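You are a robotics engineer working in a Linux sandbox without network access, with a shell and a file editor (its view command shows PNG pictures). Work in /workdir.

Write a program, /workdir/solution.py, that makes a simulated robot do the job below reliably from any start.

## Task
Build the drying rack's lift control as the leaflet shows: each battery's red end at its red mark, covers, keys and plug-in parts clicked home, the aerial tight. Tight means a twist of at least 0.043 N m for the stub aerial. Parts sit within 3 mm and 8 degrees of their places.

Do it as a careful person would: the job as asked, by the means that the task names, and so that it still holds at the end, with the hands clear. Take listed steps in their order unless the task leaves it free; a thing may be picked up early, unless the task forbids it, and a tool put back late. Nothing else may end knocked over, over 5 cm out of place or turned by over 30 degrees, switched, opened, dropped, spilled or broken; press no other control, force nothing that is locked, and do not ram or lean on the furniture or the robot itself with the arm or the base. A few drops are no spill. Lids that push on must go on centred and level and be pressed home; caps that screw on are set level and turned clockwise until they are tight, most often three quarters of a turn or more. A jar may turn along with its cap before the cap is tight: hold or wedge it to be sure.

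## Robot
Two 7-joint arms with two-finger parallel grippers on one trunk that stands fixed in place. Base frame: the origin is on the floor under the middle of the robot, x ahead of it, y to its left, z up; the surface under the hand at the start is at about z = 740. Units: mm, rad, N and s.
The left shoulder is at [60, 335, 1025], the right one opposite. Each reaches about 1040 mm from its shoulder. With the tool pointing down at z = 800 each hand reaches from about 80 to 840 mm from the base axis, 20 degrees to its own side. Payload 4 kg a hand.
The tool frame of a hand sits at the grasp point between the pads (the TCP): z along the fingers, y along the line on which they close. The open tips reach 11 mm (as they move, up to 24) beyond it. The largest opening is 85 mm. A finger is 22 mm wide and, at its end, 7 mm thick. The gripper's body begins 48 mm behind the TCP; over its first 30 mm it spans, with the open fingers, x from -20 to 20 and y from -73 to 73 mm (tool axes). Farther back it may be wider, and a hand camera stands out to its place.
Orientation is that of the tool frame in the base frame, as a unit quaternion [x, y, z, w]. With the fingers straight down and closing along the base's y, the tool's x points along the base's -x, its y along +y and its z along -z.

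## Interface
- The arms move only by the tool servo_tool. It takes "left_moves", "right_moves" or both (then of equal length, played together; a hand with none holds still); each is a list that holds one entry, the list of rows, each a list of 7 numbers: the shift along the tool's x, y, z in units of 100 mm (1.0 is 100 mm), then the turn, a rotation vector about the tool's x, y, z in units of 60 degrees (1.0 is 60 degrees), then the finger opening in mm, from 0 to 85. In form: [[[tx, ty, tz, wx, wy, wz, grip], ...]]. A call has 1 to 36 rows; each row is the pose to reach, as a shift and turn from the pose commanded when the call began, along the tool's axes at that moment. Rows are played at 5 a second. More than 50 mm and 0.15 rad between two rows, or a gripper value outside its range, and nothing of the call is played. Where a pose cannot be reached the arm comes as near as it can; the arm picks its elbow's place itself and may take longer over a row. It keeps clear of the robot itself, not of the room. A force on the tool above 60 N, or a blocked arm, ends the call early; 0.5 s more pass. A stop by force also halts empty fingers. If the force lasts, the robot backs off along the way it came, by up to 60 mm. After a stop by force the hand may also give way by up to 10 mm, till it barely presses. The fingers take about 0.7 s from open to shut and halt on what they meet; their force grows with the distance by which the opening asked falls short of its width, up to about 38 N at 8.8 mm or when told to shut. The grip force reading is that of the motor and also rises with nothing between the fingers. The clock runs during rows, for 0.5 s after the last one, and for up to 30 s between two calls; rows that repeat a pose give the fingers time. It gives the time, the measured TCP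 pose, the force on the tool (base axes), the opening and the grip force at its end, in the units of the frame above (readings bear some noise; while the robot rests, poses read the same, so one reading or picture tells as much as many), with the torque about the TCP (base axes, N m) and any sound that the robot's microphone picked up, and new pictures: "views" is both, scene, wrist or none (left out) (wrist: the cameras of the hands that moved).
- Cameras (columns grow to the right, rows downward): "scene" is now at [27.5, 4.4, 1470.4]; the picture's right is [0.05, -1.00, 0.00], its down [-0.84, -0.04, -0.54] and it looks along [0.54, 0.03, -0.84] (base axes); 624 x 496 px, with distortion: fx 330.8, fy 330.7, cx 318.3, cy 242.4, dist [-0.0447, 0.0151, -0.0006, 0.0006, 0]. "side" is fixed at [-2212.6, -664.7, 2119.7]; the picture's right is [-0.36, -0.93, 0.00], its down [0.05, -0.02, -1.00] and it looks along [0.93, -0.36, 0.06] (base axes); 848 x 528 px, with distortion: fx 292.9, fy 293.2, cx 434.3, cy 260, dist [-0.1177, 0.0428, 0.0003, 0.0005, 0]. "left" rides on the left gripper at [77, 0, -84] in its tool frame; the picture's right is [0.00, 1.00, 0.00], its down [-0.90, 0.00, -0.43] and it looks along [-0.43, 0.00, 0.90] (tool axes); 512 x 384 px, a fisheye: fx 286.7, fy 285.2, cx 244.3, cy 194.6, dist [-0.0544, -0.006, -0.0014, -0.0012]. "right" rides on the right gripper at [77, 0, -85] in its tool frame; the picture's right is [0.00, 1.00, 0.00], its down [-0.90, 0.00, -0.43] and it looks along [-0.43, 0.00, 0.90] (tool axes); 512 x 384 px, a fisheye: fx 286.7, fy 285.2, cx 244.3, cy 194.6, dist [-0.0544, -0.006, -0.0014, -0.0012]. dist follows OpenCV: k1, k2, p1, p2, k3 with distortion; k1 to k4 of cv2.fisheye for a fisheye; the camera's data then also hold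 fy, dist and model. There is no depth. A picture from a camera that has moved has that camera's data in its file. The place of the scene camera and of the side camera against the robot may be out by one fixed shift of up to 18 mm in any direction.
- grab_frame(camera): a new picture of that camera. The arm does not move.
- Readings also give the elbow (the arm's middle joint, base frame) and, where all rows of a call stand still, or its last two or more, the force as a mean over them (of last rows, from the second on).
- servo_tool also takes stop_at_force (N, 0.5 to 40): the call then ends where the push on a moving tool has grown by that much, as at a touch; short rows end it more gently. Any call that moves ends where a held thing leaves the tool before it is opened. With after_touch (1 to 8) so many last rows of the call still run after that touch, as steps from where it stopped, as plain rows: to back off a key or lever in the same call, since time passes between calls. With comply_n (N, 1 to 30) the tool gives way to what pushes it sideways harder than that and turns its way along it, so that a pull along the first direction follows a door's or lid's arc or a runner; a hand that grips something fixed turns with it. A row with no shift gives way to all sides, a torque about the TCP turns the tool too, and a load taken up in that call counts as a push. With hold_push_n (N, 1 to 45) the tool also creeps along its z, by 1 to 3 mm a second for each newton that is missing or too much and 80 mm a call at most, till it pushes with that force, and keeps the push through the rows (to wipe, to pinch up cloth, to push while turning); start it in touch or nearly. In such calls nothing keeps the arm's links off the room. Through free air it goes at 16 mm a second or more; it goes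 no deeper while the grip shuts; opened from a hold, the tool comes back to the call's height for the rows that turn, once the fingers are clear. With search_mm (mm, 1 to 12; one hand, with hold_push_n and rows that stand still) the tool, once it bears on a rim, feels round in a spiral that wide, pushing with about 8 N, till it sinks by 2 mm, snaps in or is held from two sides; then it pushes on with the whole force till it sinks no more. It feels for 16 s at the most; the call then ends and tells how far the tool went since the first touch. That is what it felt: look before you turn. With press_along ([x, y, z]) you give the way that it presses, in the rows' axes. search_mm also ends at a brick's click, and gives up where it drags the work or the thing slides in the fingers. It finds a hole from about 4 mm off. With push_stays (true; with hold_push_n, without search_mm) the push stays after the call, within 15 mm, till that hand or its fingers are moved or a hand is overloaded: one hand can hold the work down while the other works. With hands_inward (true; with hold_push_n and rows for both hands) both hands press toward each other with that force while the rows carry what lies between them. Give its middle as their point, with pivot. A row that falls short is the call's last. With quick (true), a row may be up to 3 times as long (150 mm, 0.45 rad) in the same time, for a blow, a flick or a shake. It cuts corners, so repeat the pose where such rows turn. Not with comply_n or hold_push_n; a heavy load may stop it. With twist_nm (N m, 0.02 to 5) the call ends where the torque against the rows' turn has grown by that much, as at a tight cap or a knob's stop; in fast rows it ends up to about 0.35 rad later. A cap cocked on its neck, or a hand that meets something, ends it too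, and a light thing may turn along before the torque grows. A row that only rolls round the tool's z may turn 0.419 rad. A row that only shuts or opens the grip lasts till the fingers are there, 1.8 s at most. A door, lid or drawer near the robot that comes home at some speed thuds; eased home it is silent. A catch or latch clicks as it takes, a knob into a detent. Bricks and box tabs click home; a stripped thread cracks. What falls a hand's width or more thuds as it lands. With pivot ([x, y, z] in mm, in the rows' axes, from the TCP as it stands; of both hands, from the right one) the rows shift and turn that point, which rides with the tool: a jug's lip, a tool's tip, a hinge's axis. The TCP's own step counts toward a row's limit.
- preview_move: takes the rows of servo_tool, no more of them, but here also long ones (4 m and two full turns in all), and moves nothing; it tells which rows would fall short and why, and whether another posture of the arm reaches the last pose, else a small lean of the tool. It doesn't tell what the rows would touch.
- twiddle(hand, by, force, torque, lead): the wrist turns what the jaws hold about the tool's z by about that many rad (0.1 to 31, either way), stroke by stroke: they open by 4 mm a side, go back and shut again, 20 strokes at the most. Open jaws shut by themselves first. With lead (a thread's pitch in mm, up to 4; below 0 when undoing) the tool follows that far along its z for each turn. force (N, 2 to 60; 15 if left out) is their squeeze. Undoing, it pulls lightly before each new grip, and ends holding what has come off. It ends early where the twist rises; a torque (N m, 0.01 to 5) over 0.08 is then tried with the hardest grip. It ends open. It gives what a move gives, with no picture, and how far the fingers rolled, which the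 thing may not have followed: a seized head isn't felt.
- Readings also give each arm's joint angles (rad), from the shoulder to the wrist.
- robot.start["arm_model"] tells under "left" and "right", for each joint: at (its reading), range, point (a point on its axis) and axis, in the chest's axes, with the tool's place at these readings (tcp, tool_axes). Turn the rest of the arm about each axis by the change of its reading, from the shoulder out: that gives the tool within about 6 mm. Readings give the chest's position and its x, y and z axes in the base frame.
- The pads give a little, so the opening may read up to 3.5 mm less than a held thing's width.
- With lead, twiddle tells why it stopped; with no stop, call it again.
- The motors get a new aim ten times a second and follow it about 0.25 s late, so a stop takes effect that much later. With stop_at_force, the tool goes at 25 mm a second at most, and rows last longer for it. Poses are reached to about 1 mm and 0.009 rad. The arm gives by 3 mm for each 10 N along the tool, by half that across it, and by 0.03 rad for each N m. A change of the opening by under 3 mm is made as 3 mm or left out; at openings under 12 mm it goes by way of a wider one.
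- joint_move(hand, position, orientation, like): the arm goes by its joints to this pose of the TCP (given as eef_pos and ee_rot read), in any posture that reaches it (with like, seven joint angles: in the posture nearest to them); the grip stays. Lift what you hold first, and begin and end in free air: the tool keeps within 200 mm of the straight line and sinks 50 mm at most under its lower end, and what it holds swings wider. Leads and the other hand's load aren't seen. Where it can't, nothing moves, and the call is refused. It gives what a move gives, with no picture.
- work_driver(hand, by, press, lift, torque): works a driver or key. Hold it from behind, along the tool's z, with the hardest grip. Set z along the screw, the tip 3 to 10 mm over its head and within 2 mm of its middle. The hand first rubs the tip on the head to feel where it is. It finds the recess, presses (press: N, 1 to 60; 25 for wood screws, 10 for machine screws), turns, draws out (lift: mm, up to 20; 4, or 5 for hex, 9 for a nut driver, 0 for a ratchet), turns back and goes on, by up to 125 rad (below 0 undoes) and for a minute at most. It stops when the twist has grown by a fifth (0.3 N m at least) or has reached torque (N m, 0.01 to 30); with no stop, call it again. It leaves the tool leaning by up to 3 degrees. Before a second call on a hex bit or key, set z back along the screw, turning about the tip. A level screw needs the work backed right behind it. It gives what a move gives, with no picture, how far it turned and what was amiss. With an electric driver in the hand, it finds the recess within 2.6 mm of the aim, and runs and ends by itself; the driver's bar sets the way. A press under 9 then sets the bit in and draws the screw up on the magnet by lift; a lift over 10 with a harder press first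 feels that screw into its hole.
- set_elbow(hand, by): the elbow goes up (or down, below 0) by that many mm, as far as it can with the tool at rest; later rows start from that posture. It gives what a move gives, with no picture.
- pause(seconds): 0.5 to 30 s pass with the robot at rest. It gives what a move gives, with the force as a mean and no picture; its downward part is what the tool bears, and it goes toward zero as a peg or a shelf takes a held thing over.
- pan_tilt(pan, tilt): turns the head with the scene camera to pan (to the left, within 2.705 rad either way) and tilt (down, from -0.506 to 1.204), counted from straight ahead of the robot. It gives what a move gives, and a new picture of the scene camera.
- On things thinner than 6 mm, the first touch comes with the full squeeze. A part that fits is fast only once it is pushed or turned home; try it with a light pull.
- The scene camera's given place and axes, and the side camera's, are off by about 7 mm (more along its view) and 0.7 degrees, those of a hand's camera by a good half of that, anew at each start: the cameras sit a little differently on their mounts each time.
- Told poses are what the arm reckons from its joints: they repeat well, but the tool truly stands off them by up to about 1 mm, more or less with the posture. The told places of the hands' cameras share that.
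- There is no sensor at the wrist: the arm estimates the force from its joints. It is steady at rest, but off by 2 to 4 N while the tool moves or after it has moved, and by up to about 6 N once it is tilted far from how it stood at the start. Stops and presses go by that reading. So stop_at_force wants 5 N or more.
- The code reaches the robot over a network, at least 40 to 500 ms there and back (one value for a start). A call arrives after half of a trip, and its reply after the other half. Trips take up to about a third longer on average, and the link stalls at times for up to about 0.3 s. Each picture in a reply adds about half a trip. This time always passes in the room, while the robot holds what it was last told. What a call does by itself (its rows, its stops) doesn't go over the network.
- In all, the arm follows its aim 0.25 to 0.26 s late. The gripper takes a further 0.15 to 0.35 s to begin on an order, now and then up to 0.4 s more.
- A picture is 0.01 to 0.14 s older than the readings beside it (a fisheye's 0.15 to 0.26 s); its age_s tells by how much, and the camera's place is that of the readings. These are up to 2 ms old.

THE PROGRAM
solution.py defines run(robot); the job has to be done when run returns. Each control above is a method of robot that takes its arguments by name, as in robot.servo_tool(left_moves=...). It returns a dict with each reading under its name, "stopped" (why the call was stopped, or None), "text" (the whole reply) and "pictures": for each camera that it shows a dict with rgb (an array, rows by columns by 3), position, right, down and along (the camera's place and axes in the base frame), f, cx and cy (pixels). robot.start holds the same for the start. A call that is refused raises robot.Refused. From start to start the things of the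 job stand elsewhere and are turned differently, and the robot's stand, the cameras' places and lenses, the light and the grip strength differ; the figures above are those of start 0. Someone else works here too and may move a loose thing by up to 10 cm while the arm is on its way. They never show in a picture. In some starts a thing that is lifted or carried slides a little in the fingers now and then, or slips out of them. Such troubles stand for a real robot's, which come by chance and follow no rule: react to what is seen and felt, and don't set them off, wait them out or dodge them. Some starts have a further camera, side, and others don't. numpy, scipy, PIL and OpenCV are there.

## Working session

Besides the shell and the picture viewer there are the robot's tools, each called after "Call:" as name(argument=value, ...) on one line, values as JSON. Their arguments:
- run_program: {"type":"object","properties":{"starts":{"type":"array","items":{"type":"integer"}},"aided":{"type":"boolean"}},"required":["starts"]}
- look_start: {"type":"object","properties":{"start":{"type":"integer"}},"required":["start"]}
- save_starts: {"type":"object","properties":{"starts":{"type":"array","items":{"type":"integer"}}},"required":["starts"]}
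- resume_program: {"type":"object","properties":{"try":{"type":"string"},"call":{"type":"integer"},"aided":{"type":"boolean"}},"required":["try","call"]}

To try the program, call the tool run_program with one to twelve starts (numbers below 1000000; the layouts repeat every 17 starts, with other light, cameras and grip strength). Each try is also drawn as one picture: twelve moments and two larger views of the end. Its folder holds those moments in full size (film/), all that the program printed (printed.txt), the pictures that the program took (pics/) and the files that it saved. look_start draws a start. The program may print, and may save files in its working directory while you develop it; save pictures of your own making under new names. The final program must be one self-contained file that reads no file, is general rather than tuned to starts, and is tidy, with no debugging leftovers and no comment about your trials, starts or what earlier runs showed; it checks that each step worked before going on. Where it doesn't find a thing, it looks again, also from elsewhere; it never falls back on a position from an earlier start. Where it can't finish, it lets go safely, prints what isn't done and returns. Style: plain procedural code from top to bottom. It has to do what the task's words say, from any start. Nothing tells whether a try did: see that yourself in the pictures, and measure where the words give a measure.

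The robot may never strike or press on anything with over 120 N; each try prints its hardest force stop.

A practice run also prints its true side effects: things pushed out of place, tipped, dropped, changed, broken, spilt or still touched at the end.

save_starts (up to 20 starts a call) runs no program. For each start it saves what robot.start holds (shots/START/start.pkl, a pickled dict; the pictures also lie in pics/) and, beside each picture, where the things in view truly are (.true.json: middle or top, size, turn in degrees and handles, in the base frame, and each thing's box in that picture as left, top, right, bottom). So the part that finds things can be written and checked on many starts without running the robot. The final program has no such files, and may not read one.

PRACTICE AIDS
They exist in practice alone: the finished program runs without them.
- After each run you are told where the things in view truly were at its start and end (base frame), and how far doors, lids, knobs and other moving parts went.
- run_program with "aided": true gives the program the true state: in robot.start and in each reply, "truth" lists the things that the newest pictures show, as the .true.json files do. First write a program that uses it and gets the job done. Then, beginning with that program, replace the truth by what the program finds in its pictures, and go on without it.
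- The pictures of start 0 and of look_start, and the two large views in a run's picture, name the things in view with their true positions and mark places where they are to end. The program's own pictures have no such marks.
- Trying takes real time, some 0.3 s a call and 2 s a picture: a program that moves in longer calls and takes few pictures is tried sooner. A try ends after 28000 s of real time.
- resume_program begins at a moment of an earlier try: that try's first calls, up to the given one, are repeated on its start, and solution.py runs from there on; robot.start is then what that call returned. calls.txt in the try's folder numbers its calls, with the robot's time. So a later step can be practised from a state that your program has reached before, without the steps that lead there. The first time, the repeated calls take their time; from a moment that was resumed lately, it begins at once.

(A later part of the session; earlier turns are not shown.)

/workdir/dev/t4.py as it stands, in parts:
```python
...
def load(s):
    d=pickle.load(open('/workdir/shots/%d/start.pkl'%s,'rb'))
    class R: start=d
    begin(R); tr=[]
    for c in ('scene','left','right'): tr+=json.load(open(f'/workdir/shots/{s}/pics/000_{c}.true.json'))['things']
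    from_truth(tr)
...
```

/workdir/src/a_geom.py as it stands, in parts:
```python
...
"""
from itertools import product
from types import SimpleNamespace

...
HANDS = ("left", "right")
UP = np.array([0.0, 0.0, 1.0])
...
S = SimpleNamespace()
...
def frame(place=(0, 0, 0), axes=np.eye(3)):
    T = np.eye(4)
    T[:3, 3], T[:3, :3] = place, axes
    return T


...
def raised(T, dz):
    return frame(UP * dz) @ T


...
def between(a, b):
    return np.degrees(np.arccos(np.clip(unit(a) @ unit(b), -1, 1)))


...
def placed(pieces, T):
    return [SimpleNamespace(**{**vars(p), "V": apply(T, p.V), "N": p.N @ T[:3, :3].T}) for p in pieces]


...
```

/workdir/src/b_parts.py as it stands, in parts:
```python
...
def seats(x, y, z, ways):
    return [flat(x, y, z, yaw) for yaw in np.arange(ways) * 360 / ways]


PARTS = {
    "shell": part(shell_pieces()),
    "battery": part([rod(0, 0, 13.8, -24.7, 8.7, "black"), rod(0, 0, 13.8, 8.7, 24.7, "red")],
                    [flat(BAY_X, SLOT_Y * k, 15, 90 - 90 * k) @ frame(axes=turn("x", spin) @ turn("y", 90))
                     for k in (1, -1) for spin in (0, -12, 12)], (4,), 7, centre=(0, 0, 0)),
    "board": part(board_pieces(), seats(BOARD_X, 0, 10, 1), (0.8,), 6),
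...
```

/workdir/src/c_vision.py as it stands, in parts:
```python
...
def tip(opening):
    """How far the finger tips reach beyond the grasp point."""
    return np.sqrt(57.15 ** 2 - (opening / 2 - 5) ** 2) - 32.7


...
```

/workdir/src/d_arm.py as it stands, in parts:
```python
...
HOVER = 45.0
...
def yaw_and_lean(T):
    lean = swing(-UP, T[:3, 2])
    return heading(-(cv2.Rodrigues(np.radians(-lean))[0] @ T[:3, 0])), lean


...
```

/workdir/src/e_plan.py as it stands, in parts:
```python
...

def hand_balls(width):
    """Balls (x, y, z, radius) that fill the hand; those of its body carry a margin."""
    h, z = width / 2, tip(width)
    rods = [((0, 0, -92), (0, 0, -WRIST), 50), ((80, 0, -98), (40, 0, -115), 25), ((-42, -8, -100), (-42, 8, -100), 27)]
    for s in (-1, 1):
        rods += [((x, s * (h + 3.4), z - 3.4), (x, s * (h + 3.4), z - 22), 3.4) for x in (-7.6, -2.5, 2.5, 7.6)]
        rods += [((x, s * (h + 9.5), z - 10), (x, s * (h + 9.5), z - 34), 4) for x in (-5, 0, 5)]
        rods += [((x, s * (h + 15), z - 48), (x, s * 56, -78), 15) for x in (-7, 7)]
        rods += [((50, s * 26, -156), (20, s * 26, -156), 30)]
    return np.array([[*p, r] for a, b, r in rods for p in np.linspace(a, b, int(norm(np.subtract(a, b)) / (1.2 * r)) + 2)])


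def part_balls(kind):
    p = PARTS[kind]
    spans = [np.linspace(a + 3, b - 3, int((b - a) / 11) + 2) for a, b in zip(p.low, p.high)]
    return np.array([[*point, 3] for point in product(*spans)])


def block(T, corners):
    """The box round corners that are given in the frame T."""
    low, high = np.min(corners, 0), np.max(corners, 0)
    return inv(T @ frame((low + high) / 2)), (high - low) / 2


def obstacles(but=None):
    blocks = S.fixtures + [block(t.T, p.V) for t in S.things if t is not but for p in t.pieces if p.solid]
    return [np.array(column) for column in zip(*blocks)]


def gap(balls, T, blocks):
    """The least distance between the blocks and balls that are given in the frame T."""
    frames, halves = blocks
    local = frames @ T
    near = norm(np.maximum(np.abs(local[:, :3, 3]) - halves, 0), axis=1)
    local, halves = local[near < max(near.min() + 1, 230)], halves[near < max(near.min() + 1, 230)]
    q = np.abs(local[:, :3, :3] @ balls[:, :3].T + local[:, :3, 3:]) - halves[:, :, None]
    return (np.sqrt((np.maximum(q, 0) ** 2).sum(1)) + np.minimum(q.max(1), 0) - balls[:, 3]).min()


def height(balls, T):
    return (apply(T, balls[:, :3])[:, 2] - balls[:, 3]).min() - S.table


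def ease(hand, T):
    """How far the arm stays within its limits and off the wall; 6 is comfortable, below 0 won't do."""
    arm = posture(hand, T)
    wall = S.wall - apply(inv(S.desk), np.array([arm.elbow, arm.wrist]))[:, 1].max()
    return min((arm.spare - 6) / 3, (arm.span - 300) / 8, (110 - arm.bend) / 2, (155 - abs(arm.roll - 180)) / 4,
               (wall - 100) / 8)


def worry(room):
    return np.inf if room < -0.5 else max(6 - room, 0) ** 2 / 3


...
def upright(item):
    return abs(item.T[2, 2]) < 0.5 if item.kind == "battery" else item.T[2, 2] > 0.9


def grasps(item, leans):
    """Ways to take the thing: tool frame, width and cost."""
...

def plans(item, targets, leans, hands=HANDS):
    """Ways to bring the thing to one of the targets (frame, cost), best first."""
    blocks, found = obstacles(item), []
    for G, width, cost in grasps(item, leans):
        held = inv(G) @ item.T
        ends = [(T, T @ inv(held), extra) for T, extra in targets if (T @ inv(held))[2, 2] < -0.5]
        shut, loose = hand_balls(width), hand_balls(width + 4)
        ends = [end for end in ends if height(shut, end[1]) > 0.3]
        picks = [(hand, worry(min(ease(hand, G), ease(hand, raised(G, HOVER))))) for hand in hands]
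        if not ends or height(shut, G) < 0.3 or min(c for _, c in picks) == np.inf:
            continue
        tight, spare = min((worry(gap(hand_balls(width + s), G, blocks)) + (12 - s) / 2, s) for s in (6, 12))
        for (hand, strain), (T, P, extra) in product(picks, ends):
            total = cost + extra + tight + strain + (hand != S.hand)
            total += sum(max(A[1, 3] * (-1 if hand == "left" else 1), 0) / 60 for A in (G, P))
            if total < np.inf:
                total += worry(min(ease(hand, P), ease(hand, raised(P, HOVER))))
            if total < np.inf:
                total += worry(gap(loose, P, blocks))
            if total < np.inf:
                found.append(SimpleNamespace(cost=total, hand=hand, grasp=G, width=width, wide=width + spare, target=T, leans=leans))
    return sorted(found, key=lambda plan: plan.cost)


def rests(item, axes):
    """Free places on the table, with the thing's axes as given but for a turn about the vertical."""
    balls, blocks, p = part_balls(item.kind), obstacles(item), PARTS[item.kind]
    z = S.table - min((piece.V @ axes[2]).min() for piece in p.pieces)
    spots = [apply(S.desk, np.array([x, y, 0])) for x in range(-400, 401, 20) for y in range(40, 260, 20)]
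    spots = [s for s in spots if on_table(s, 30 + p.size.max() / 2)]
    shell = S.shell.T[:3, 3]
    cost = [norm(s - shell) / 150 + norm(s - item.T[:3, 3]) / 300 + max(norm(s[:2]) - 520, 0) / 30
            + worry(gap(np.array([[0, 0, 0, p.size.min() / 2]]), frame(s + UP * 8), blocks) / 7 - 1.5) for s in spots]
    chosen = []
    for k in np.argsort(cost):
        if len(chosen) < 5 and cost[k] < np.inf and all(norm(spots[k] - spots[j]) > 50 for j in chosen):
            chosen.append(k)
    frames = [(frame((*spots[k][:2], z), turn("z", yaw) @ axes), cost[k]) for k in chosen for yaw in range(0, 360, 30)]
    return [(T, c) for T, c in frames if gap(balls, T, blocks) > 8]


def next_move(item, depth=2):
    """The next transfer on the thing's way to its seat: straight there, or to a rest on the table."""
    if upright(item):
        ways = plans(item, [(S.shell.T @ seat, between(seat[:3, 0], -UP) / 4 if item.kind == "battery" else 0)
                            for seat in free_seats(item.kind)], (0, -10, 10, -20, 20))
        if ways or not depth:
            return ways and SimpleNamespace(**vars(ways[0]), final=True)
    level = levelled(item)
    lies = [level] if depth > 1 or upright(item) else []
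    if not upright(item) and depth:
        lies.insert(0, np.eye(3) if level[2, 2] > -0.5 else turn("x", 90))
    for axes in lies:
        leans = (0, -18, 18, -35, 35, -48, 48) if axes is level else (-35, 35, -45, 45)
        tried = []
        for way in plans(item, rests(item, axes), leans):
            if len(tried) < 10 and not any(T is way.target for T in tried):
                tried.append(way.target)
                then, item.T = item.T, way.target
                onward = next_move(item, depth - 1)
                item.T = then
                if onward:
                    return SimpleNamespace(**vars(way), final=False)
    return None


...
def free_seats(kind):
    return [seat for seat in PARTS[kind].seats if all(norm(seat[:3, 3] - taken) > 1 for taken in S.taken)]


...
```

```bash
cd /workdir; cat src/z_debug.py src/x0_common.py dev/sol.py dev/t4.py; cat shots/0/pics/000_scene.true.json | head -c 5000
```

```text
# ---- development only
import pickle, time
np.set_printoptions(precision=2, suppress=True, linewidth=170)
LOG = open("log.txt", "a") if __name__ != "sol" else None
def log(*a):
    if LOG: print(*a, file=LOG, flush=True)
    else: print(*a)
def say(*a):
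    print(*a)
    if LOG: log(*a)
def d6(T): return np.r_[T[:3, 3], rotvec(T[:3, :3])]
def overlay(view, items, centre, wmm=80, W=400, H=400, gamma=.65):
    C = camera(view); c = np.array(centre, float); a = c - C[:3, 3]; d = norm(a); a /= d
    r = unit(C[:3, 0] - a * (C[:3, 0] @ a)); dn = np.cross(a, r)
    u, w = np.meshgrid((np.arange(W) - W / 2) * wmm / W, (np.arange(H) - H / 2) * wmm / W)
    im = sample(view.picture["rgb"][..., ::-1].copy(), project(view, np.eye(4), c + u[..., None] * r + w[..., None] * dn))
    im = (255 * (im / 255.) ** gamma).astype(np.uint8)
    for k, (m, T) in enumerate(items):
        P = apply(T, m.P[outline(view, m, T)[0]]) - C[:3, 3]
        for x, y in np.stack([P @ r, P @ dn], 1) * (d / (P @ a))[:, None] * W / wmm + [W / 2, H / 2]:
            if abs(x) < 1e4 and abs(y) < 1e4: cv2.circle(im, (int(x * 16), int(y * 16)), 14, [(0, 255, 255), (255, 0, 255), (255, 255, 0)][k % 3], -1, cv2.LINE_AA, 4)
    return im
def grid(ims, n):
    ims = list(ims)
    while len(ims) % n: ims.append(ims[0] * 0)
    return np.vstack([np.hstack(ims[i:i + n]) for i in range(0, len(ims), n)])
def keep(name, view, **more):
    pickle.dump(dict(pic=view.picture, hand=view.hand, tool=view.tool, grip=view.opening, mount=S.mount[view.hand], **more), open(name + ".pkl", "wb"))
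def loadv(f, hand=None):
    d = pickle.load(open(f, "rb"))
    v = make_view(d.get("hand", hand), d["pic"], d["tool"] if "tool" in d else frame(*d["pose"]), d["grip"]); v.d = d; v.name = f
    return v
def odd_lines(r):
    return [l[:150] for l in r["text"].split("\n") if not l.startswith(("clock", "left_", "right_", "chest", "head pan", "left joints allow", "right joints allow", "hardest", "stops so far"))]
def state(hand, tag=""):
    r = S.reply
    say(tag, S.tool[hand][:3, 3], "off", S.tool[hand][:3, 3] - S.aim[hand][:3, 3], "F", r[hand + "_contact_force"], "M", r[hand + "_moment"], "g", opening(hand), r[hand + "_finger_force"], [l[:12] if l.startswith("stopped") else l for l in odd_lines(r)])
class Spy:
    def __init__(self, robot): self.robot = robot; self.start = robot.start; self.Refused = robot.Refused; self.n = 0
    def __getattr__(self, name):
        def call(**k):
            r = getattr(self.robot, name)(**k); self.n += 1
            h = "left" if "left_moves" in k else "right" if "right_moves" in k else k.get("hand")
            brief = {a: b for a, b in k.items() if not a.endswith("_moves") and a != "views"}
            if h and h + "_eef_pos" in r:
                log("  #%d" % self.n, name[:5], h[0], len(k[h + "_moves"][0]) if name == "servo_tool" else "", brief or "", r[h + "_eef_pos"], "F", r[h + "_contact_force"], "g", r[h + "_grip_width"], "el", [round(x) for x in r[h + "_elbow"]], "q7", r[h + "_joint angles"][6], *odd_lines(r))
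            else: log("  #%d" % self.n, name, brief)
            return r
        return call
TRUE_KIND = {"control back shell": "shell", "battery": "battery", "circuit board": "board", "radio module": "radio", "buzzer": "buzzer", "control face plate": "plate",
             "battery cover": "cover", "dimmer wheel": "wheel", "stub aerial": "aerial", **{c + " key cap": c for c in KEY_X}}
def true_frame(t):
    kind = TRUE_KIND[t["name"]]; c = np.array(t["centre"], float)
    if kind == "battery": return frame(c, turn("z", t["yaw"]) @ turn("y", 90))
    R = turn("z", t["yaw"]) @ turn("y", t["tilt"] if t["tilt"] > 45 else 0)
    h = PARTS[kind].high[2]
    return frame(c - R[:, 2] * h / 2, R)

def from_truth(truth):
    S.table = 740.; S.things = []; S.fixtures = []; S.taken = []; S.hand = None; S.held = None; seen = set()
    for t in truth:
        key = (t["name"], tuple(t["centre"]))
        if key in seen: continue
        seen.add(key)
        if t["name"] in TRUE_KIND:
            it = thing(TRUE_KIND[t["name"]], true_frame(t)); S.things.append(it)
            if it.kind == "shell": S.shell = it
        elif t["name"] == "control leaflet":
            F = flat(*t["centre"][:2], 740, t["yaw"]); S.desk = F @ frame((0, -63 - 290, 0)); S.wall = 290 + 126; S.ends = (-260, 600)
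            S.fixtures += [block(F @ frame((0, -63, 0), turn("x", -23)), [[-1000, -6, 0], [1000, 100, 330]]), block(F, [[-1500, 55, -500], [1500, 300, 1500]])]
        elif "leaflet" not in t["name"]:
            S.fixtures.append(block(flat(*t["centre"], t["yaw"]), [-np.array(t["size"]) / 2, np.array(t["size"]) / 2]))
    for it in S.things:
        if it.kind != "battery" and it.T[2, 2] > .99 and abs(it.T[2, 3] - 740) < 1.5: it.T[2, 3] = 740

def setup0(robot):
    begin(Spy(robot))
    S.mount = {"left": nudge(np.r_[-3.458, -4.223, 5.476, -1.043, 0.249, -0.470]), "right": nudge(np.r_[1.333, -4.160, -2.814, 0.031, -0.304, 0.665])}
    S.grip = {h: (85. if opening(h) > 80 else 0.) for h in HANDS}
    S.table = 740.; S.n = 0
def shot(hand, name=None):
    r = S.robot.grab_frame(camera=hand); v = make_view(hand, r["pictures"][hand], S.tool[hand], opening(hand)); v.truth = r.get("truth") or []
    if name: keep(name, v, truth=v.truth)
    return v
def truth_of(v, kind, near=None):
    L = [true_frame(t) for t in v.truth if TRUE_KIND.get(t["name"]) == kind]
    return min(L, key=lambda T: norm(T[:2, 3] - near[:2]) if near is not None else 0)
def over(hand, T, z=830., grip=None):
    a = S.aim[hand].copy(); a[2, 3] = max(z, a[2, 3]); b = T.copy(); b[2, 3] = max(z, T[2, 3])
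    move(hand, a, b, T, grip=grip, rest=2)
FLAT = [3, 3, .7, .2, .2, 3]
def xpick(hand, kind, near, yaw, width, low, name, point=(0, 0, 0), axis=0):
    """yaw: rough tool yaw; part axis index that the tool x follows"""
    over(hand, frame([*near, 815], tool_axes(yaw)), grip=width + 14)
    v = shot(hand, name + "_look"); T = truth_of(v, kind, np.array(near))
    if kind not in ("battery",) and T[2, 2] > .9: T[2, 3] = 740
    T, q = fit([v], MODELS[kind], T, FLAT); say(name, "fit", d6(T), q)
    if axis is not None: yaw += wrap(heading(T[:3, axis]) - yaw, 180 if kind not in KEY_COLOURS else 90)
    p = apply(T, np.array(point, float)); G = frame([p[0], p[1], 740 + low + tip(width)], tool_axes(yaw))
    move(hand, raised(G, 25), rest=1); move(hand, G, step=8, rest=2); state(hand, "down")
    move(hand, G, grip=0, rest=6); state(hand, "shut")
    H = inv(S.tool[hand]) @ T
    move(hand, raised(G, 60), step=20, rest=2)
    v = shot(hand, name + "_held"); T2, q = fit([v], MODELS[kind], S.tool[hand] @ H, [1, 1, .4, 1, 1, 1])
    H2 = inv(S.tool[hand]) @ T2; say(" held", d6(H), d6(inv(H) @ H2), q)
    cv2.imwrite(name + "_held.jpg", overlay(v, [(MODELS[kind], T2)], T2[:3, 3], 150 if width > 40 else 70, 600, 450))
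    return H2
def xalign(hand, kind, H, shell, seat, gap, name, built):
    over(hand, raised(shell @ seat @ inv(H), gap))
    v = shot(hand, name + "_over"); T, q = fit([v], MODELS[kind], S.tool[hand] @ H, [1, 1, .4, 1, 1, 1])
    H2 = inv(S.tool[hand]) @ T; say(" over", d6(inv(H) @ H2), q)
    v.screens += placed(PIECES[kind], T); m = model(built, 2.5)
    sh, q = fit([v], m, shell, FLAT); say(" shell", d6(sh), q)
    pass
    cv2.imwrite(name + "_over.jpg", overlay(v, [(MODELS[kind], T), (m, sh)], (sh @ seat)[:3, 3], 170, 800, 600))
    return H2, sh
def xdescend(hand, H, shell, seat, start, force=7, beyond=3):
    G = shell @ seat @ inv(H)
    move(hand, raised(G, start + 6), step=5, rest=1); state(hand, " near")
    e = G[:3, 3] - S.tool[hand][:3, 3]; G2 = G.copy(); G2[:2, 3] = S.aim[hand][:2, 3] + e[:2]
    move(hand, raised(G2, start + 4), raised(G2, -beyond), step=1.5, stop_at_force=force); rel(hand, H, shell, seat, " touch")
def rel(hand, H, shell, seat, tag):
    state(hand, tag); say("    rel", d6(inv(shell @ seat) @ S.tool[hand] @ H))
def push(hand, n, rows=8, **k):
    return play(hand, [S.aim[hand]] * rows, hold_push_n=n, **k)

def retreat(h, dz):
    z = S.tool[h][2, 3]
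    move(h, raised(S.aim[h], dz), rest=2); say("   retreat", dz, round(S.tool[h][2, 3] - z, 1)); S.aim[h] = S.tool[h]
def shove(h, n):
    return move(h, raised(S.aim[h], -10 - n), step=2, stop_at_force=n)
def underside(kind):
    a = S.aim["right"]
    move("right", raised(a, 120), frame([380, -60, 980], tool_axes(-10, (70, 0, 0))), rest=2)
    shot("left", kind + "_under"); move("right", raised(a, 120))
def base_built():
    built = list(PIECES["shell"])
    for side in (1, -1): built += placed(PIECES["battery"], frame([BAY_X, side * SLOT_Y, 15], turn("y", 90 * side)))
    return built + placed(PIECES['board'], BOARD_SEAT) + placed(PIECES['radio'], BOARD_TOP @ flat(-8, 12.5, 0)) + placed(PIECES['buzzer'], BOARD_TOP @ flat(21, 12.5, 0))

def tolerance(h, kind, H, shell, seat, built, start, offsets, force=10):
    m = model(built, 2.5)
    for dx, dy in offsets:
        G = shell @ seat @ inv(H)
        move(h, raised(S.aim[h], 10), raised(G, start + 8), step=8, rest=2)
        v = shot(h); T, q1 = fit([v], MODELS[kind], S.tool[h] @ H, [1, 1, .4, 1, 1, 1]); H = inv(S.tool[h]) @ T
        v.screens += placed(PIECES[kind], T); new, q = fit([v], m, shell, [3, 3, .1, .05, .05, 3]); moved = d6(inv(shell) @ new)[[0, 1, 5]]; shell = new
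        want = shell @ seat @ frame((dx, dy, 0)) @ inv(H)
        move(h, raised(want, start + 4), step=2, rest=1)
        G2 = want.copy(); G2[:2, 3] = S.aim[h][:2, 3] + want[:2, 3] - S.tool[h][:2, 3]
        move(h, raised(G2, start + 1), step=1.5, rest=1); before = d6(inv(shell @ seat) @ S.tool[h] @ H)[:3]
        r = move(h, raised(G2, -15), step=1.5, stop_at_force=force)
        say(kind, (dx, dy), "shell moved", moved, "q %.2f %.2f" % (q1, q), "before", before, "after", d6(inv(shell @ seat) @ S.tool[h] @ H)[:3], "snap" in r["text"])
    return H, shell
OFFS = [(0, 0), (.8, 0), (-.8, 0), (0, .8), (0, -.8), (1.5, 0), (-1.5, 0), (0, 1.5), (0, -1.5), (2.3, 0), (-2.3, 0), (0, 2.3), (0, -2.3)]

def searching(h, kind, H, shell, seat, built, start, offsets, force=10, width=3):
    m = model(built, 2.5)
    for dx, dy in offsets:
        G = shell @ seat @ inv(H)
        move(h, raised(S.aim[h], 18), rest=1); S.aim[h] = S.tool[h]; move(h, raised(G, start + 8), step=8, rest=2)
        v = shot(h); T, q1 = fit([v], MODELS[kind], S.tool[h] @ H, [1, 1, .4, 1, 1, 1]); H = inv(S.tool[h]) @ T
        v.screens += placed(PIECES[kind], T); new, q = fit([v], m, shell, [3, 3, .1, .05, .05, 3]); moved = d6(inv(shell) @ new)[[0, 1, 5]]; shell = new
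        want = shell @ seat @ frame((dx, dy, 0)) @ inv(H)
        move(h, raised(want, start + 4), raised(want, -15), step=1.5, stop_at_force=6); before = d6(inv(shell @ seat) @ S.tool[h] @ H)[:3]
        t = S.reply["clock"]
        r = push(h, force, 6, search_mm=width)
        say(kind, (dx, dy), "shell moved", moved, "q %.2f %.2f" % (q1, q), "before", before, "after", d6(inv(shell @ seat) @ S.tool[h] @ H)[:3], round(r["clock"] - t, 1), [l for l in r["text"].split("\n") if "search" in l or "heard" in l or "stopped" in l] or odd_lines(r))
    return H, shell
import glob as _g
for _f in sorted(_g.glob('/workdir/src/[a-w]_*.py'))+['/workdir/src/z_debug.py']: exec(compile(open(_f).read(),_f,'exec'))
import glob, json, sys
S.mount={h:np.eye(4) for h in HANDS}
from sol import *
def load(s):
    d=pickle.load(open('/workdir/shots/%d/start.pkl'%s,'rb'))
    class R: start=d
    begin(R); tr=[]
    for c in ('scene','left','right'): tr+=json.load(open(f'/workdir/shots/{s}/pics/000_{c}.true.json'))['things']
    from_truth(tr)
if __name__=='__main__':
  for s in map(int,sys.argv[1:]):
    try: load(s); S.desk; S.shell
    except AttributeError: print(s,'incomplete'); continue
    print('start',s)
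    for kind in ("battery","battery","board","buzzer","radio","cover","plate","aerial","wheel","green","yellow","red","blue"):
        L=[t for t in S.things if t.kind==kind]
        if not L: print('  missing',kind); continue
        item=L[0]; out=[]
        for k in range(4):
            t0=time.time(); way=next_move(item)
            if not way: out.append('NONE %.1fs'%(time.time()-t0)); break
            out.append('%s c%.0f lean%.0f %.1fs'%(way.hand[0],way.cost,norm(yaw_and_lean(way.grasp)[1]),time.time()-t0)); S.hand=way.hand
            if way.final: break
            item.T=way.target
        print('  ',kind,out)
        seat=inv(S.shell.T)@way.target if way else free_seats(kind)[0]
        S.things.remove(item); S.taken.append(seat[:3,3]); S.shell.pieces=S.shell.pieces+placed(item.pieces,seat)
{"time_s": 0.0, "things": [{"name": "control back shell", "centre": [583.0, 55.0, 748.0], "size": [200.0, 58.0, 17.0], "yaw": -52.0, "tilt": 0, "foot_top_z": [740.0, 757.0], "box": [273, 190, 344, 237]}, {"name": "battery", "centre": [371.0, 180.0, 747.0], "size": [50.0, 14.0, 14.0], "yaw": 112.0, "tilt": 135, "foot_top_z": [737.0, 757.0], "box": [243, 272, 263, 283]}, {"name": "battery", "centre": [501.0, 151.0, 747.0], "size": [50.0, 14.0, 14.0], "yaw": 48.0, "tilt": 0, "foot_top_z": [740.0, 754.0], "box": [264, 228, 279, 242]}, {"name": "circuit board", "centre": [327.0, 49.0, 753.0], "size": [122.0, 49.0, 26.0], "yaw": -59.0, "tilt": 0, "foot_top_z": [740.0, 766.0], "box": [278, 279, 332, 317]}, {"name": "radio module", "centre": [442.0, -130.0, 745.0], "size": [30.0, 14.0, 10.0], "yaw": -6.0, "tilt": 0, "foot_top_z": [740.0, 749.0], "box": [374, 253, 380, 266]}, {"name": "buzzer", "centre": [385.0, -53.0, 745.0], "size": [14.0, 14.0, 10.0], "yaw": 7.0, "tilt": 0, "foot_top_z":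 [740.0, 750.0], "box": [345, 275, 350, 281]}, {"name": "control face plate", "centre": [486.0, -63.0, 749.0], "size": [130.0, 58.0, 18.0], "yaw": -39.0, "tilt": 0, "foot_top_z": [740.0, 757.0], "box": [327, 221, 375, 267]}, {"name": "battery cover", "centre": [743.0, -134.0, 749.0], "size": [69.0, 58.0, 18.0], "yaw": 75.0, "tilt": 0, "foot_top_z": [740.0, 757.0], "box": [361, 163, 388, 185]}, {"name": "dimmer wheel", "centre": [598.0, -154.0, 747.0], "size": [20.0, 20.0, 15.0], "yaw": 104.0, "tilt": 0, "foot_top_z": [740.0, 755.0], "box": [379, 207, 387, 215]}, {"name": "stub aerial", "centre": [642.0, -104.0, 748.0], "size": [19.0, 19.0, 48.0], "yaw": 97.0, "tilt": 99, "foot_top_z": [734.0, 761.0], "box": [357, 194, 374, 201]}, {"name": "green key cap", "centre": [455.0, 63.0, 748.0], "size": [16.0, 16.0, 21.0], "yaw": 70.0, "tilt": 90, "foot_top_z": [740.0, 756.0], "box": [298, 246, 308, 256]}, {"name": "red key cap", "centre": [715.0, -35.0, 748.0], "size": [16.0, 16.0, 21.0], "yaw": 31.0, "tilt": 90, "foot_top_z": [740.0, 756.0], "box": [338, 174, 346, 184]}, {"name": "blue key cap", "centre": [541.0, -172.0, 748.0], "size": [16.0, 16.0, 21.0], "yaw": -97.0, "tilt": 90, "foot_top_z": [740.0, 756.0], "box": [387, 224, 395, 232]}, {"name": "yellow key cap", "centre": [564.0, -251.0, 748.0], "size": [16.0, 16.0, 21.0], "yaw": -38.0, "tilt": 90, "foot_top_z": [740.0, 756.0], "box": [414, 217, 424, 228]}, {"name": "control leaflet", "centre": [678.0, 140.0, 887.0], "size": [420.0, 126.0, 293.0], "yaw": -45.0, "tilt": 0, "foot_top_z": [740.0, 1033.0], "box": [185, 63, 348, 239]}, {"name": "battery rest", "centre": [444.0, 189.0, 743.0], "size": [44.0, 80.0, 7.0], "yaw": -45.0, "tilt": 0, "foot_top_z": [740.0, 747.0], "box": [239, 239, 270, 269]}]}
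```

```bash
cd /workdir; ls start0/pics shots/0/pics pics 2>/dev/null | head -50; python3 - <<'E'
import cv2,numpy as np
a=[cv2.imread(f'/workdir/shots/0/pics/000_{c}.png') for c in ('scene','left','right')]
print([x.shape for x in a])
E
cat shots/0/pics/000_left.true.json | head -c 3000; echo; cat shots/0/pics/000_left.json
```

```text
pics:

shots/0/pics:
000_left.json
000_left.png
000_left.true.json
000_right.json
000_right.png
000_right.true.json
000_scene.json
000_scene.png
000_scene.true.json
000_side.json
000_side.png
000_side.true.json

start0/pics:
000_left.json
000_left.png
000_right.json
000_right.png
000_scene.json
000_scene.png
000_side.json
000_side.png
[(496, 624, 3), (384, 512, 3), (384, 512, 3)]
{"time_s": 0.0, "things": [{"name": "control back shell", "centre": [583.0, 55.0, 748.0], "size": [200.0, 58.0, 17.0], "yaw": -52.0, "tilt": 0, "foot_top_z": [740.0, 757.0], "box": [117, 108, 248, 227]}, {"name": "battery", "centre": [371.0, 180.0, 747.0], "size": [50.0, 14.0, 14.0], "yaw": 112.0, "tilt": 135, "foot_top_z": [737.0, 757.0], "box": [251, 0, 295, 24]}, {"name": "battery", "centre": [501.0, 151.0, 747.0], "size": [50.0, 14.0, 14.0], "yaw": 48.0, "tilt": 0, "foot_top_z": [740.0, 754.0], "box": [228, 94, 266, 127]}, {"name": "circuit board", "centre": [327.0, 49.0, 753.0], "size": [122.0, 49.0, 26.0], "yaw": -59.0, "tilt": 0, "foot_top_z": [740.0, 766.0], "box": [112, -49, 221, 31]}, {"name": "radio module", "centre": [442.0, -130.0, 745.0], "size": [30.0, 14.0, 10.0], "yaw": -6.0, "tilt": 0, "foot_top_z": [740.0, 749.0], "box": [45, 74, 64, 99]}, {"name": "buzzer", "centre": [385.0, -53.0, 745.0], "size": [14.0, 14.0, 10.0], "yaw": 7.0, "tilt": 0, "foot_top_z": [740.0, 750.0], "box": [88, 31, 103, 46]}, {"name": "control face plate", "centre": [486.0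, -63.0, 749.0], "size": [130.0, 58.0, 18.0], "yaw": -39.0, "tilt": 0, "foot_top_z": [740.0, 757.0], "box": [56, 52, 136, 160]}, {"name": "battery cover", "centre": [743.0, -134.0, 749.0], "size": [69.0, 58.0, 18.0], "yaw": 75.0, "tilt": 0, "foot_top_z": [740.0, 757.0], "box": [69, 237, 109, 278]}, {"name": "dimmer wheel", "centre": [598.0, -154.0, 747.0], "size": [20.0, 20.0, 15.0], "yaw": 104.0, "tilt": 0, "foot_top_z": [740.0, 755.0], "box": [51, 176, 64, 191]}, {"name": "stub aerial", "centre": [642.0, -104.0, 748.0], "size": [19.0, 19.0, 48.0], "yaw": 97.0, "tilt": 99, "foot_top_z": [734.0, 761.0], "box": [71, 204, 99, 218]}, {"name": "green key cap", "centre": [455.0, 63.0, 748.0], "size": [16.0, 16.0, 21.0], "yaw": 70.0, "tilt": 90, "foot_top_z": [740.0, 756.0], "box": [164, 67, 187, 86]}, {"name": "red key cap", "centre": [715.0, -35.0, 748.0], "size": [16.0, 16.0, 21.0], "yaw": 31.0, "tilt": 90, "foot_top_z": [740.0, 756.0], "box": [123, 240, 141, 253]}, {"name": "blue key cap", "centre": [541.0, -172.0, 748.0], "size": [16.0, 16.0, 21.0], "yaw": -97.0, "tilt": 90, "foot_top_z": [740.0, 756.0], "box": [35, 144, 51, 160]}, {"name": "yellow key cap", "centre": [564.0, -251.0, 748.0], "size": [16.0, 16.0, 21.0], "yaw": -38.0, "tilt": 90, "foot_top_z": [740.0, 756.0], "box": [11, 159, 24, 176]}, {"name": "control leaflet", "centre": [678.0, 140.0, 887.0], "size": [420.0, 126.0, 293.0], "yaw": -45.0, "tilt": 0, "foot_top_z": [740.0, 1033.0], "box": [117, 106, 508, 404]}, {"name": "battery rest", "centre": [444.0, 189.0, 743.0], "size": [44.0, 80.0, 7.0], "yaw": -45.0, "tilt": 0, "foot_top_z": [740.0, 747.0], "box": [244, 32, 316, 102]}]}
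{"position": [445.8, 149.7, 1103.7], "right": [-0.0032, 1.0, 0.0004], "down": [0.9036, 0.0027, 0.4285], "along": [0.4285, 0.0018, -0.9036], "f": 286.7, "cx": 244.3, "cy": 194.6, "fy": 285.2, "dist": [-0.0544, -0.006, -0.0014, -0.0012], "model": "fisheye", "age_s": 0.216}
```

View /workdir/start0/pics/000_left.png

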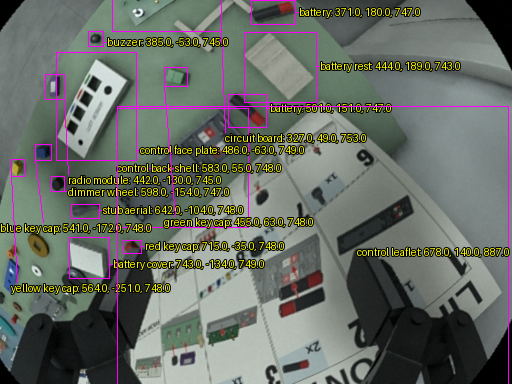

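View /workdir/start0/pics/000_right.png

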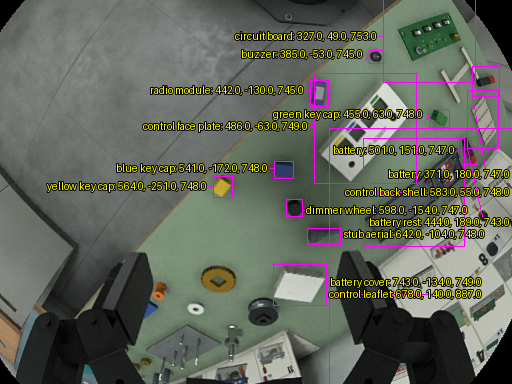

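```bash
cd /workdir; python3 - <<'E'
import re
p='src/a_geom.py'; s=open(p).read()
s=s.replace("from itertools import product\n","from functools import cache\nfrom heapq import heappop, heappush\nfrom itertools import product\n")
open(p,'w').write(s)
p='src/e_plan.py'; s=open(p).read()
s=s.replace("def hand_balls(width):","@cache\ndef hand_balls(width):").replace("def part_balls(kind):","@cache\ndef part_balls(kind):")
a=s.index("def block("); b=s.index("def height(")
s=s[:a]+'''def block(T, corners):
    """The box or cylinder round corners that are given in the frame T."""
    low, high = np.min(corners, 0), np.max(corners, 0)
    return inv(T @ frame((low + high) / 2)), (high - low) / 2, len(corners) > 8


def obstacles(but=None):
    blocks = S.fixtures + [block(t.T, p.V) for t in S.things if t is not but for p in t.pieces if p.solid]
    return [np.array(column) for column in zip(*blocks)]


def gap(balls, T, blocks):
    """The least distance between the blocks and balls that are given in the frame T."""
    local = blocks[0] @ T
    away = norm(np.maximum(np.abs(local[:, :3, 3]) - blocks[1], 0), axis=1)
    local, halves, rounds = (column[away < max(away.min() + 1, 200)] for column in (local, *blocks[1:]))
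    q = np.abs(local[:, :3, :3] @ balls[:, :3].T + local[:, :3, 3:])
    q[rounds, 0], q[rounds, 1] = np.hypot(q[rounds, 0], q[rounds, 1]), 0
    q -= halves[:, :, None]
    return (np.sqrt((np.maximum(q, 0) ** 2).sum(1)) + np.minimum(q.max(1), 0) - balls[:, 3]).min()


'''+s[b:]
a=s.index("def plans("); b=s.index("def rests(")
s=s[:a]+'''def strain(hand, T):
    crossing = max(T[1, 3] * (-1 if hand == "left" else 1), 0)
    return worry(min(ease(hand, T), ease(hand, raised(T, HOVER)))) + crossing / 60


def plans(item, targets, leans):
    """Yields ways to bring the thing to one of the targets (frame, cost), best first."""
    blocks, queue = obstacles(item), []
    for G, width, cost in grasps(item, leans):
        picks = [(hand, strain(hand, G) + (hand != S.hand)) for hand in HANDS]
        if height(hand_balls(width), G) < 0.3 or min(c for _, c in picks) == np.inf:
            continue
        tight, spare = min((worry(gap(hand_balls(width + s), G, blocks) + 1) + (12 - s) / 2, s) for s in (6, 12))
        for (hand, effort), (T, extra) in product(picks, targets):
            P = T @ inv(item.T) @ G
            if P[2, 2] < -0.5 and tight + effort < np.inf and height(hand_balls(width), P) > 0.3:
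                way = SimpleNamespace(hand=hand, grasp=G, release=P, target=T, width=width, wide=width + spare, leans=leans)
                heappush(queue, (cost + tight + effort + extra, id(way), 0, way))
    while queue:
        cost, key, stage, way = heappop(queue)
        if stage == 2:
            way.cost = cost
            yield way
            continue
        cost += worry(gap(hand_balls(way.width + 4), way.release, blocks) + 2) if stage else strain(way.hand, way.release)
        if cost < np.inf:
            heappush(queue, (cost, key, stage + 1, way))


'''+s[b:]
s=s.replace('''        ways = plans(item, [(S.shell.T @ seat, between(seat[:3, 0], -UP) / 4 if item.kind == "battery" else 0)
                            for seat in free_seats(item.kind)], (0, -10, 10, -20, 20))
        if ways or not depth:
            return ways and SimpleNamespace(**vars(ways[0]), final=True)
''','''        targets = [(S.shell.T @ seat, between(seat[:3, 0], -UP) / 4 if item.kind == "battery" else 0)
                   for seat in free_seats(item.kind)]
        for way in plans(item, targets, (0, -10, 10, -20, 20)):
            return SimpleNamespace(**vars(way), final=True)
    if not depth:
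        return None
''')
s=s.replace('''    if not upright(item) and depth:''','''    if not upright(item):''')
s=s.replace('''            if len(tried) < 10 and not any(T is way.target for T in tried):''','''            if len(tried) == 10:
                break
            if not any(T is way.target for T in tried):''')
s=s.replace('''    return [seat for seat in PARTS[kind].seats if all(norm(seat[:3, 3] - taken) > 1 for taken in S.taken)]''','''    return [seat for seat in PARTS[kind].seats if (kind, seat[1, 3]) not in S.taken]''')
open(p,'w').write(s)
p='dev/t4.py'; s=open(p).read()
s=s.replace("S.taken.append(seat[:3,3])","seat=min(free_seats(kind),key=lambda q:norm(q-seat)); S.taken.append((kind,seat[1,3]))")
s=s.replace("norm(yaw_and_lean(way.grasp)[1]),time.time()-t0)); S.hand","norm(yaw_and_lean(way.grasp)[1]),time.time()-t0)+' gap %.1f'%gap(hand_balls(way.width+4),way.release,obstacles(item))); S.hand")
open(p,'w').write(s)
E
sed -i 's/for spin in (0, -12, 12)\], (4,), 7/for spin in (0, -12, 12)], (4.5,), 7/' src/b_parts.py
cd dev; python3 t4.py 0 13 8
```

```text
start 0
   battery ['l c3 lean0 0.0s gap 2.8']
   battery ['NONE 3.1s']
   board ['l c7 lean0 0.0s gap 1.6']
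   buzzer ['l c3 lean0 0.1s gap 2.6']
   radio ['r c10 lean20 0.0s gap 0.8']
   cover ['r c11 lean10 0.0s gap 4.2']
   plate ['r c7 lean0 0.0s gap 8.3']
   aerial ['r c3 lean9 0.3s gap 44.3', 'r c9 lean44 0.2s gap 18.0', 'l c3 lean0 0.1s gap 3.7']
   wheel ['r c3 lean0 0.1s gap 4.7']
   green ['l c27 lean35 0.2s gap 44.7', 'l c5 lean0 0.1s gap 2.1']
   yellow ['r c11 lean35 0.1s gap 17.5', 'r c4 lean0 0.1s gap 2.1']
   red ['r c6 lean18 0.4s gap 27.4', 'r c9 lean35 0.2s gap 18.5', 'r c6 lean0 0.1s gap 1.2']
   blue ['r c9 lean35 0.1s gap 32.3', 'r c4 lean0 0.1s gap 2.1']
start 13
   battery ['l c4 lean0 0.0s gap 2.8']
   battery ['NONE 3.1s']
   board ['l c7 lean0 0.0s gap 1.6']
   buzzer ['l c2 lean0 0.1s gap 2.6']
   radio ['l c8 lean20 0.0s gap 0.8']
   cover ['l c10 lean10 0.0s gap 4.2']
   plate ['l c7 lean0 0.0s gap 8.3']
   aerial ['r c11 lean44 0.2s gap 10.6', 'l c3 lean0 0.1s gap 3.7']
   wheel ['l c3 lean0 0.1s gap 4.7']
   green ['r c5 lean0 0.3s gap 32.7', 'r c9 lean35 0.2s gap 11.0', 'l c5 lean0 0.1s gap 2.1']
   yellow ['r c10 lean35 0.2s gap 27.9', 'r c5 lean0 0.1s gap 2.1']
   red ['r c9 lean35 0.2s gap 27.9', 'l c6 lean0 0.1s gap 1.3']
   blue ['NONE 0.2s']
start 8
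   battery ['l c5 lean10 0.0s gap 2.8']
   battery ['NONE 3.4s']
   board ['r c8 lean0 0.0s gap 1.6']
   buzzer ['l c5 lean0 0.1s gap 2.6']
   radio ['l c9 lean0 0.0s gap -0.6']
   cover ['r c12 lean10 0.0s gap 1.8']
   plate ['r c7 lean0 0.0s gap 8.3']
   aerial ['l c15 lean54 0.2s gap 34.4', 'l c2 lean0 0.1s gap 3.7']
   wheel ['r c5 lean10 0.1s gap 4.7']
   green ['r c12 lean45 0.1s gap 35.1', 'r c4 lean0 0.1s gap 2.1']
   yellow ['r c8 lean18 0.3s gap 49.4', 'r c10 lean35 0.2s gap 6.8', 'r c4 lean0 0.1s gap 2.1']
   red ['r c10 lean35 0.2s gap 52.2', 'r c6 lean0 0.1s gap 1.2']
   blue ['r c13 lean35 0.1s gap 28.7', 'r c4 lean0 0.1s gap 2.1']
```

```bash
cd /workdir/dev; cat > t5.py <<'E'
from t4 import *
load(0)
it=[t for t in S.things if t.kind=='battery']
seat=PARTS['battery'].seats[0]; S.things.remove(it[0]); S.shell.pieces=S.shell.pieces+placed(it[0].pieces,seat)
item=it[1]; item.T=S.shell.T@PARTS['battery'].seats[3]
B=obstacles(item)
for G,w,c in grasps(item,(0,)):
    balls=hand_balls(w+4); g=[gap(b[None],G,B) for b in balls]; k=np.argsort(g)[:3]; print(w,np.array(g)[k],balls[k],tip(w+4))
E
python3 t5.py; ls ../runs/*/*under* | head; cat ../runs/009_start0/printed.txt | head -20
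```

```text
13.882800000000001 [-7.44 -6.3  -5.56] [[ 7.6  12.34 20.91  3.4 ]
 [ 2.5  12.34 20.91  3.4 ]
 [ 7.6  12.34 17.19  3.4 ]] 24.3139269480712
13.882800000000001 [-7.44 -6.3  -5.56] [[ -7.6  -12.34  20.91   3.4 ]
 [ -2.5  -12.34  20.91   3.4 ]
 [ -2.5  -12.34  17.19   3.4 ]] 24.3139269480712
../runs/009_start0/cover_under.pkl
../runs/009_start0/plate_under.pkl
cover fit [ 743.22 -134.47  740.58   -0.06    0.1    74.51] 0.90694565
down [ 742.6 -132.8  765.6] off [-0.62  1.67  0.43] F [0.6, 1.7, 1.8] M [-0.37, -0.09, 0.11] g 72.5 0.1 ['hardest press of base, trunk or arm so far: 38 N', 'stops so far: 1']
shut [ 742.7 -132.7  766. ] off [-0.52  1.77  0.83] F [0.5, 1.7, 1.8] M [-0.34, -0.11, 0.11] g 58.1 37.1 ['hardest press of base, trunk or arm so far: 38 N', 'stops so far: 1']
 held [  -1.62    0.86   25.42 -179.76   -0.44   -0.35] [-0.13  0.59 -0.03  0.11  0.61  0.34] 0.620694
 over [ 0.17  0.45  0.06  0.25 -0.25 -0.05] 0.7684752
 shell [587.61  51.23 741.06   0.16  -0.07 -51.58] 0.6354589
 near [546.  104.1 787.2] off [ 0.05  0.64 -0.28] F [0.7, 1.7, 0.7] M [-0.26, 0.04, 0.2] g 58.1 37.5 ['hardest press of base, trunk or arm so far: 38 N', 'stops so far: 1']
 touch [546.5 103.7 777.5] off [0.6  0.88 5.02] F [0.3, -0.7, 6.7] M [-0.19, 0.06, 0.19] g 58.1 37.9 ['hardest press of base, trunk or arm so far: 38 N', 'stops so far: 1']
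    rel [-0.22 -0.66  2.02 -0.17  0.14 -0.01]
 push12 [546.4 103.8 777.6] off [0. 0. 0.] F [1.5, 0.9, 2.9] M [-0.22, 0.13, 0.14] g 58.1 37.6 ['hardest press of base, trunk or arm so far: 38 N', 'stops so far: 1', 'stopped in r']
    rel [-0.01 -0.67  2.12 -0.22 -0.01 -0.01]
 push25 [546.1 103.6 776. ] off [0. 0. 0.] F [1.0, 0.7, 2.8] M [-0.25, 0.08, 0.22] g 58.1 37.4 ['heard: snap', 'hardest press of base, trunk or arm so far: 38 N', 'stops so far: 1', 'stopped in r']
    rel [-0.09 -0.07  0.53  0.3   0.24 -0.11]
 open [546.2 103.4 775.6] off [ 0.1 -0.2 -0.4] F [1.3, 1.1, 0.2] M [-0.12, 0.0, 0.06] g 66.0 0.1 ['hardest press of base, trunk or arm so far: 38 N', 'stops so far: 1']
   retreat 50 49.9
[{'name': 'battery cover', 'centre': [547.0, 103.0, 759.0], 'size': [69.0, 58.0, 18.0], 'yaw': 128.0, 'tilt': 0, 'foot_top_z': [750.0, 768.0]}]
plate fit [485.19 -63.09 740.7   -0.04   0.12 -39.04] 0.89134
down [485.4 -63.5 764.8] off [ 0.21 -0.41 -0.37] F [1.0, 0.2, 0.3] M [-0.03, -0.02, 0.24] g 72.0 0.1 ['hardest press of base, trunk or arm so far: 38 N', 'stops so far: 1']
shut [485.6 -63.3 765.2] off [ 0.41 -0.21  0.03] F [0.9, 0.4, 1.1] M [-0.07, 0.09, 0.24] g 58.1 37.4 ['hardest press of base, trunk or arm so far: 38 N', 'stops so far: 1']
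 held [   0.61   -0.1    24.5     0.38 -179.54   -0.13] [-0.15  0.09 -0.45 -0.08  0.12  0.1 ] 0.769529
```

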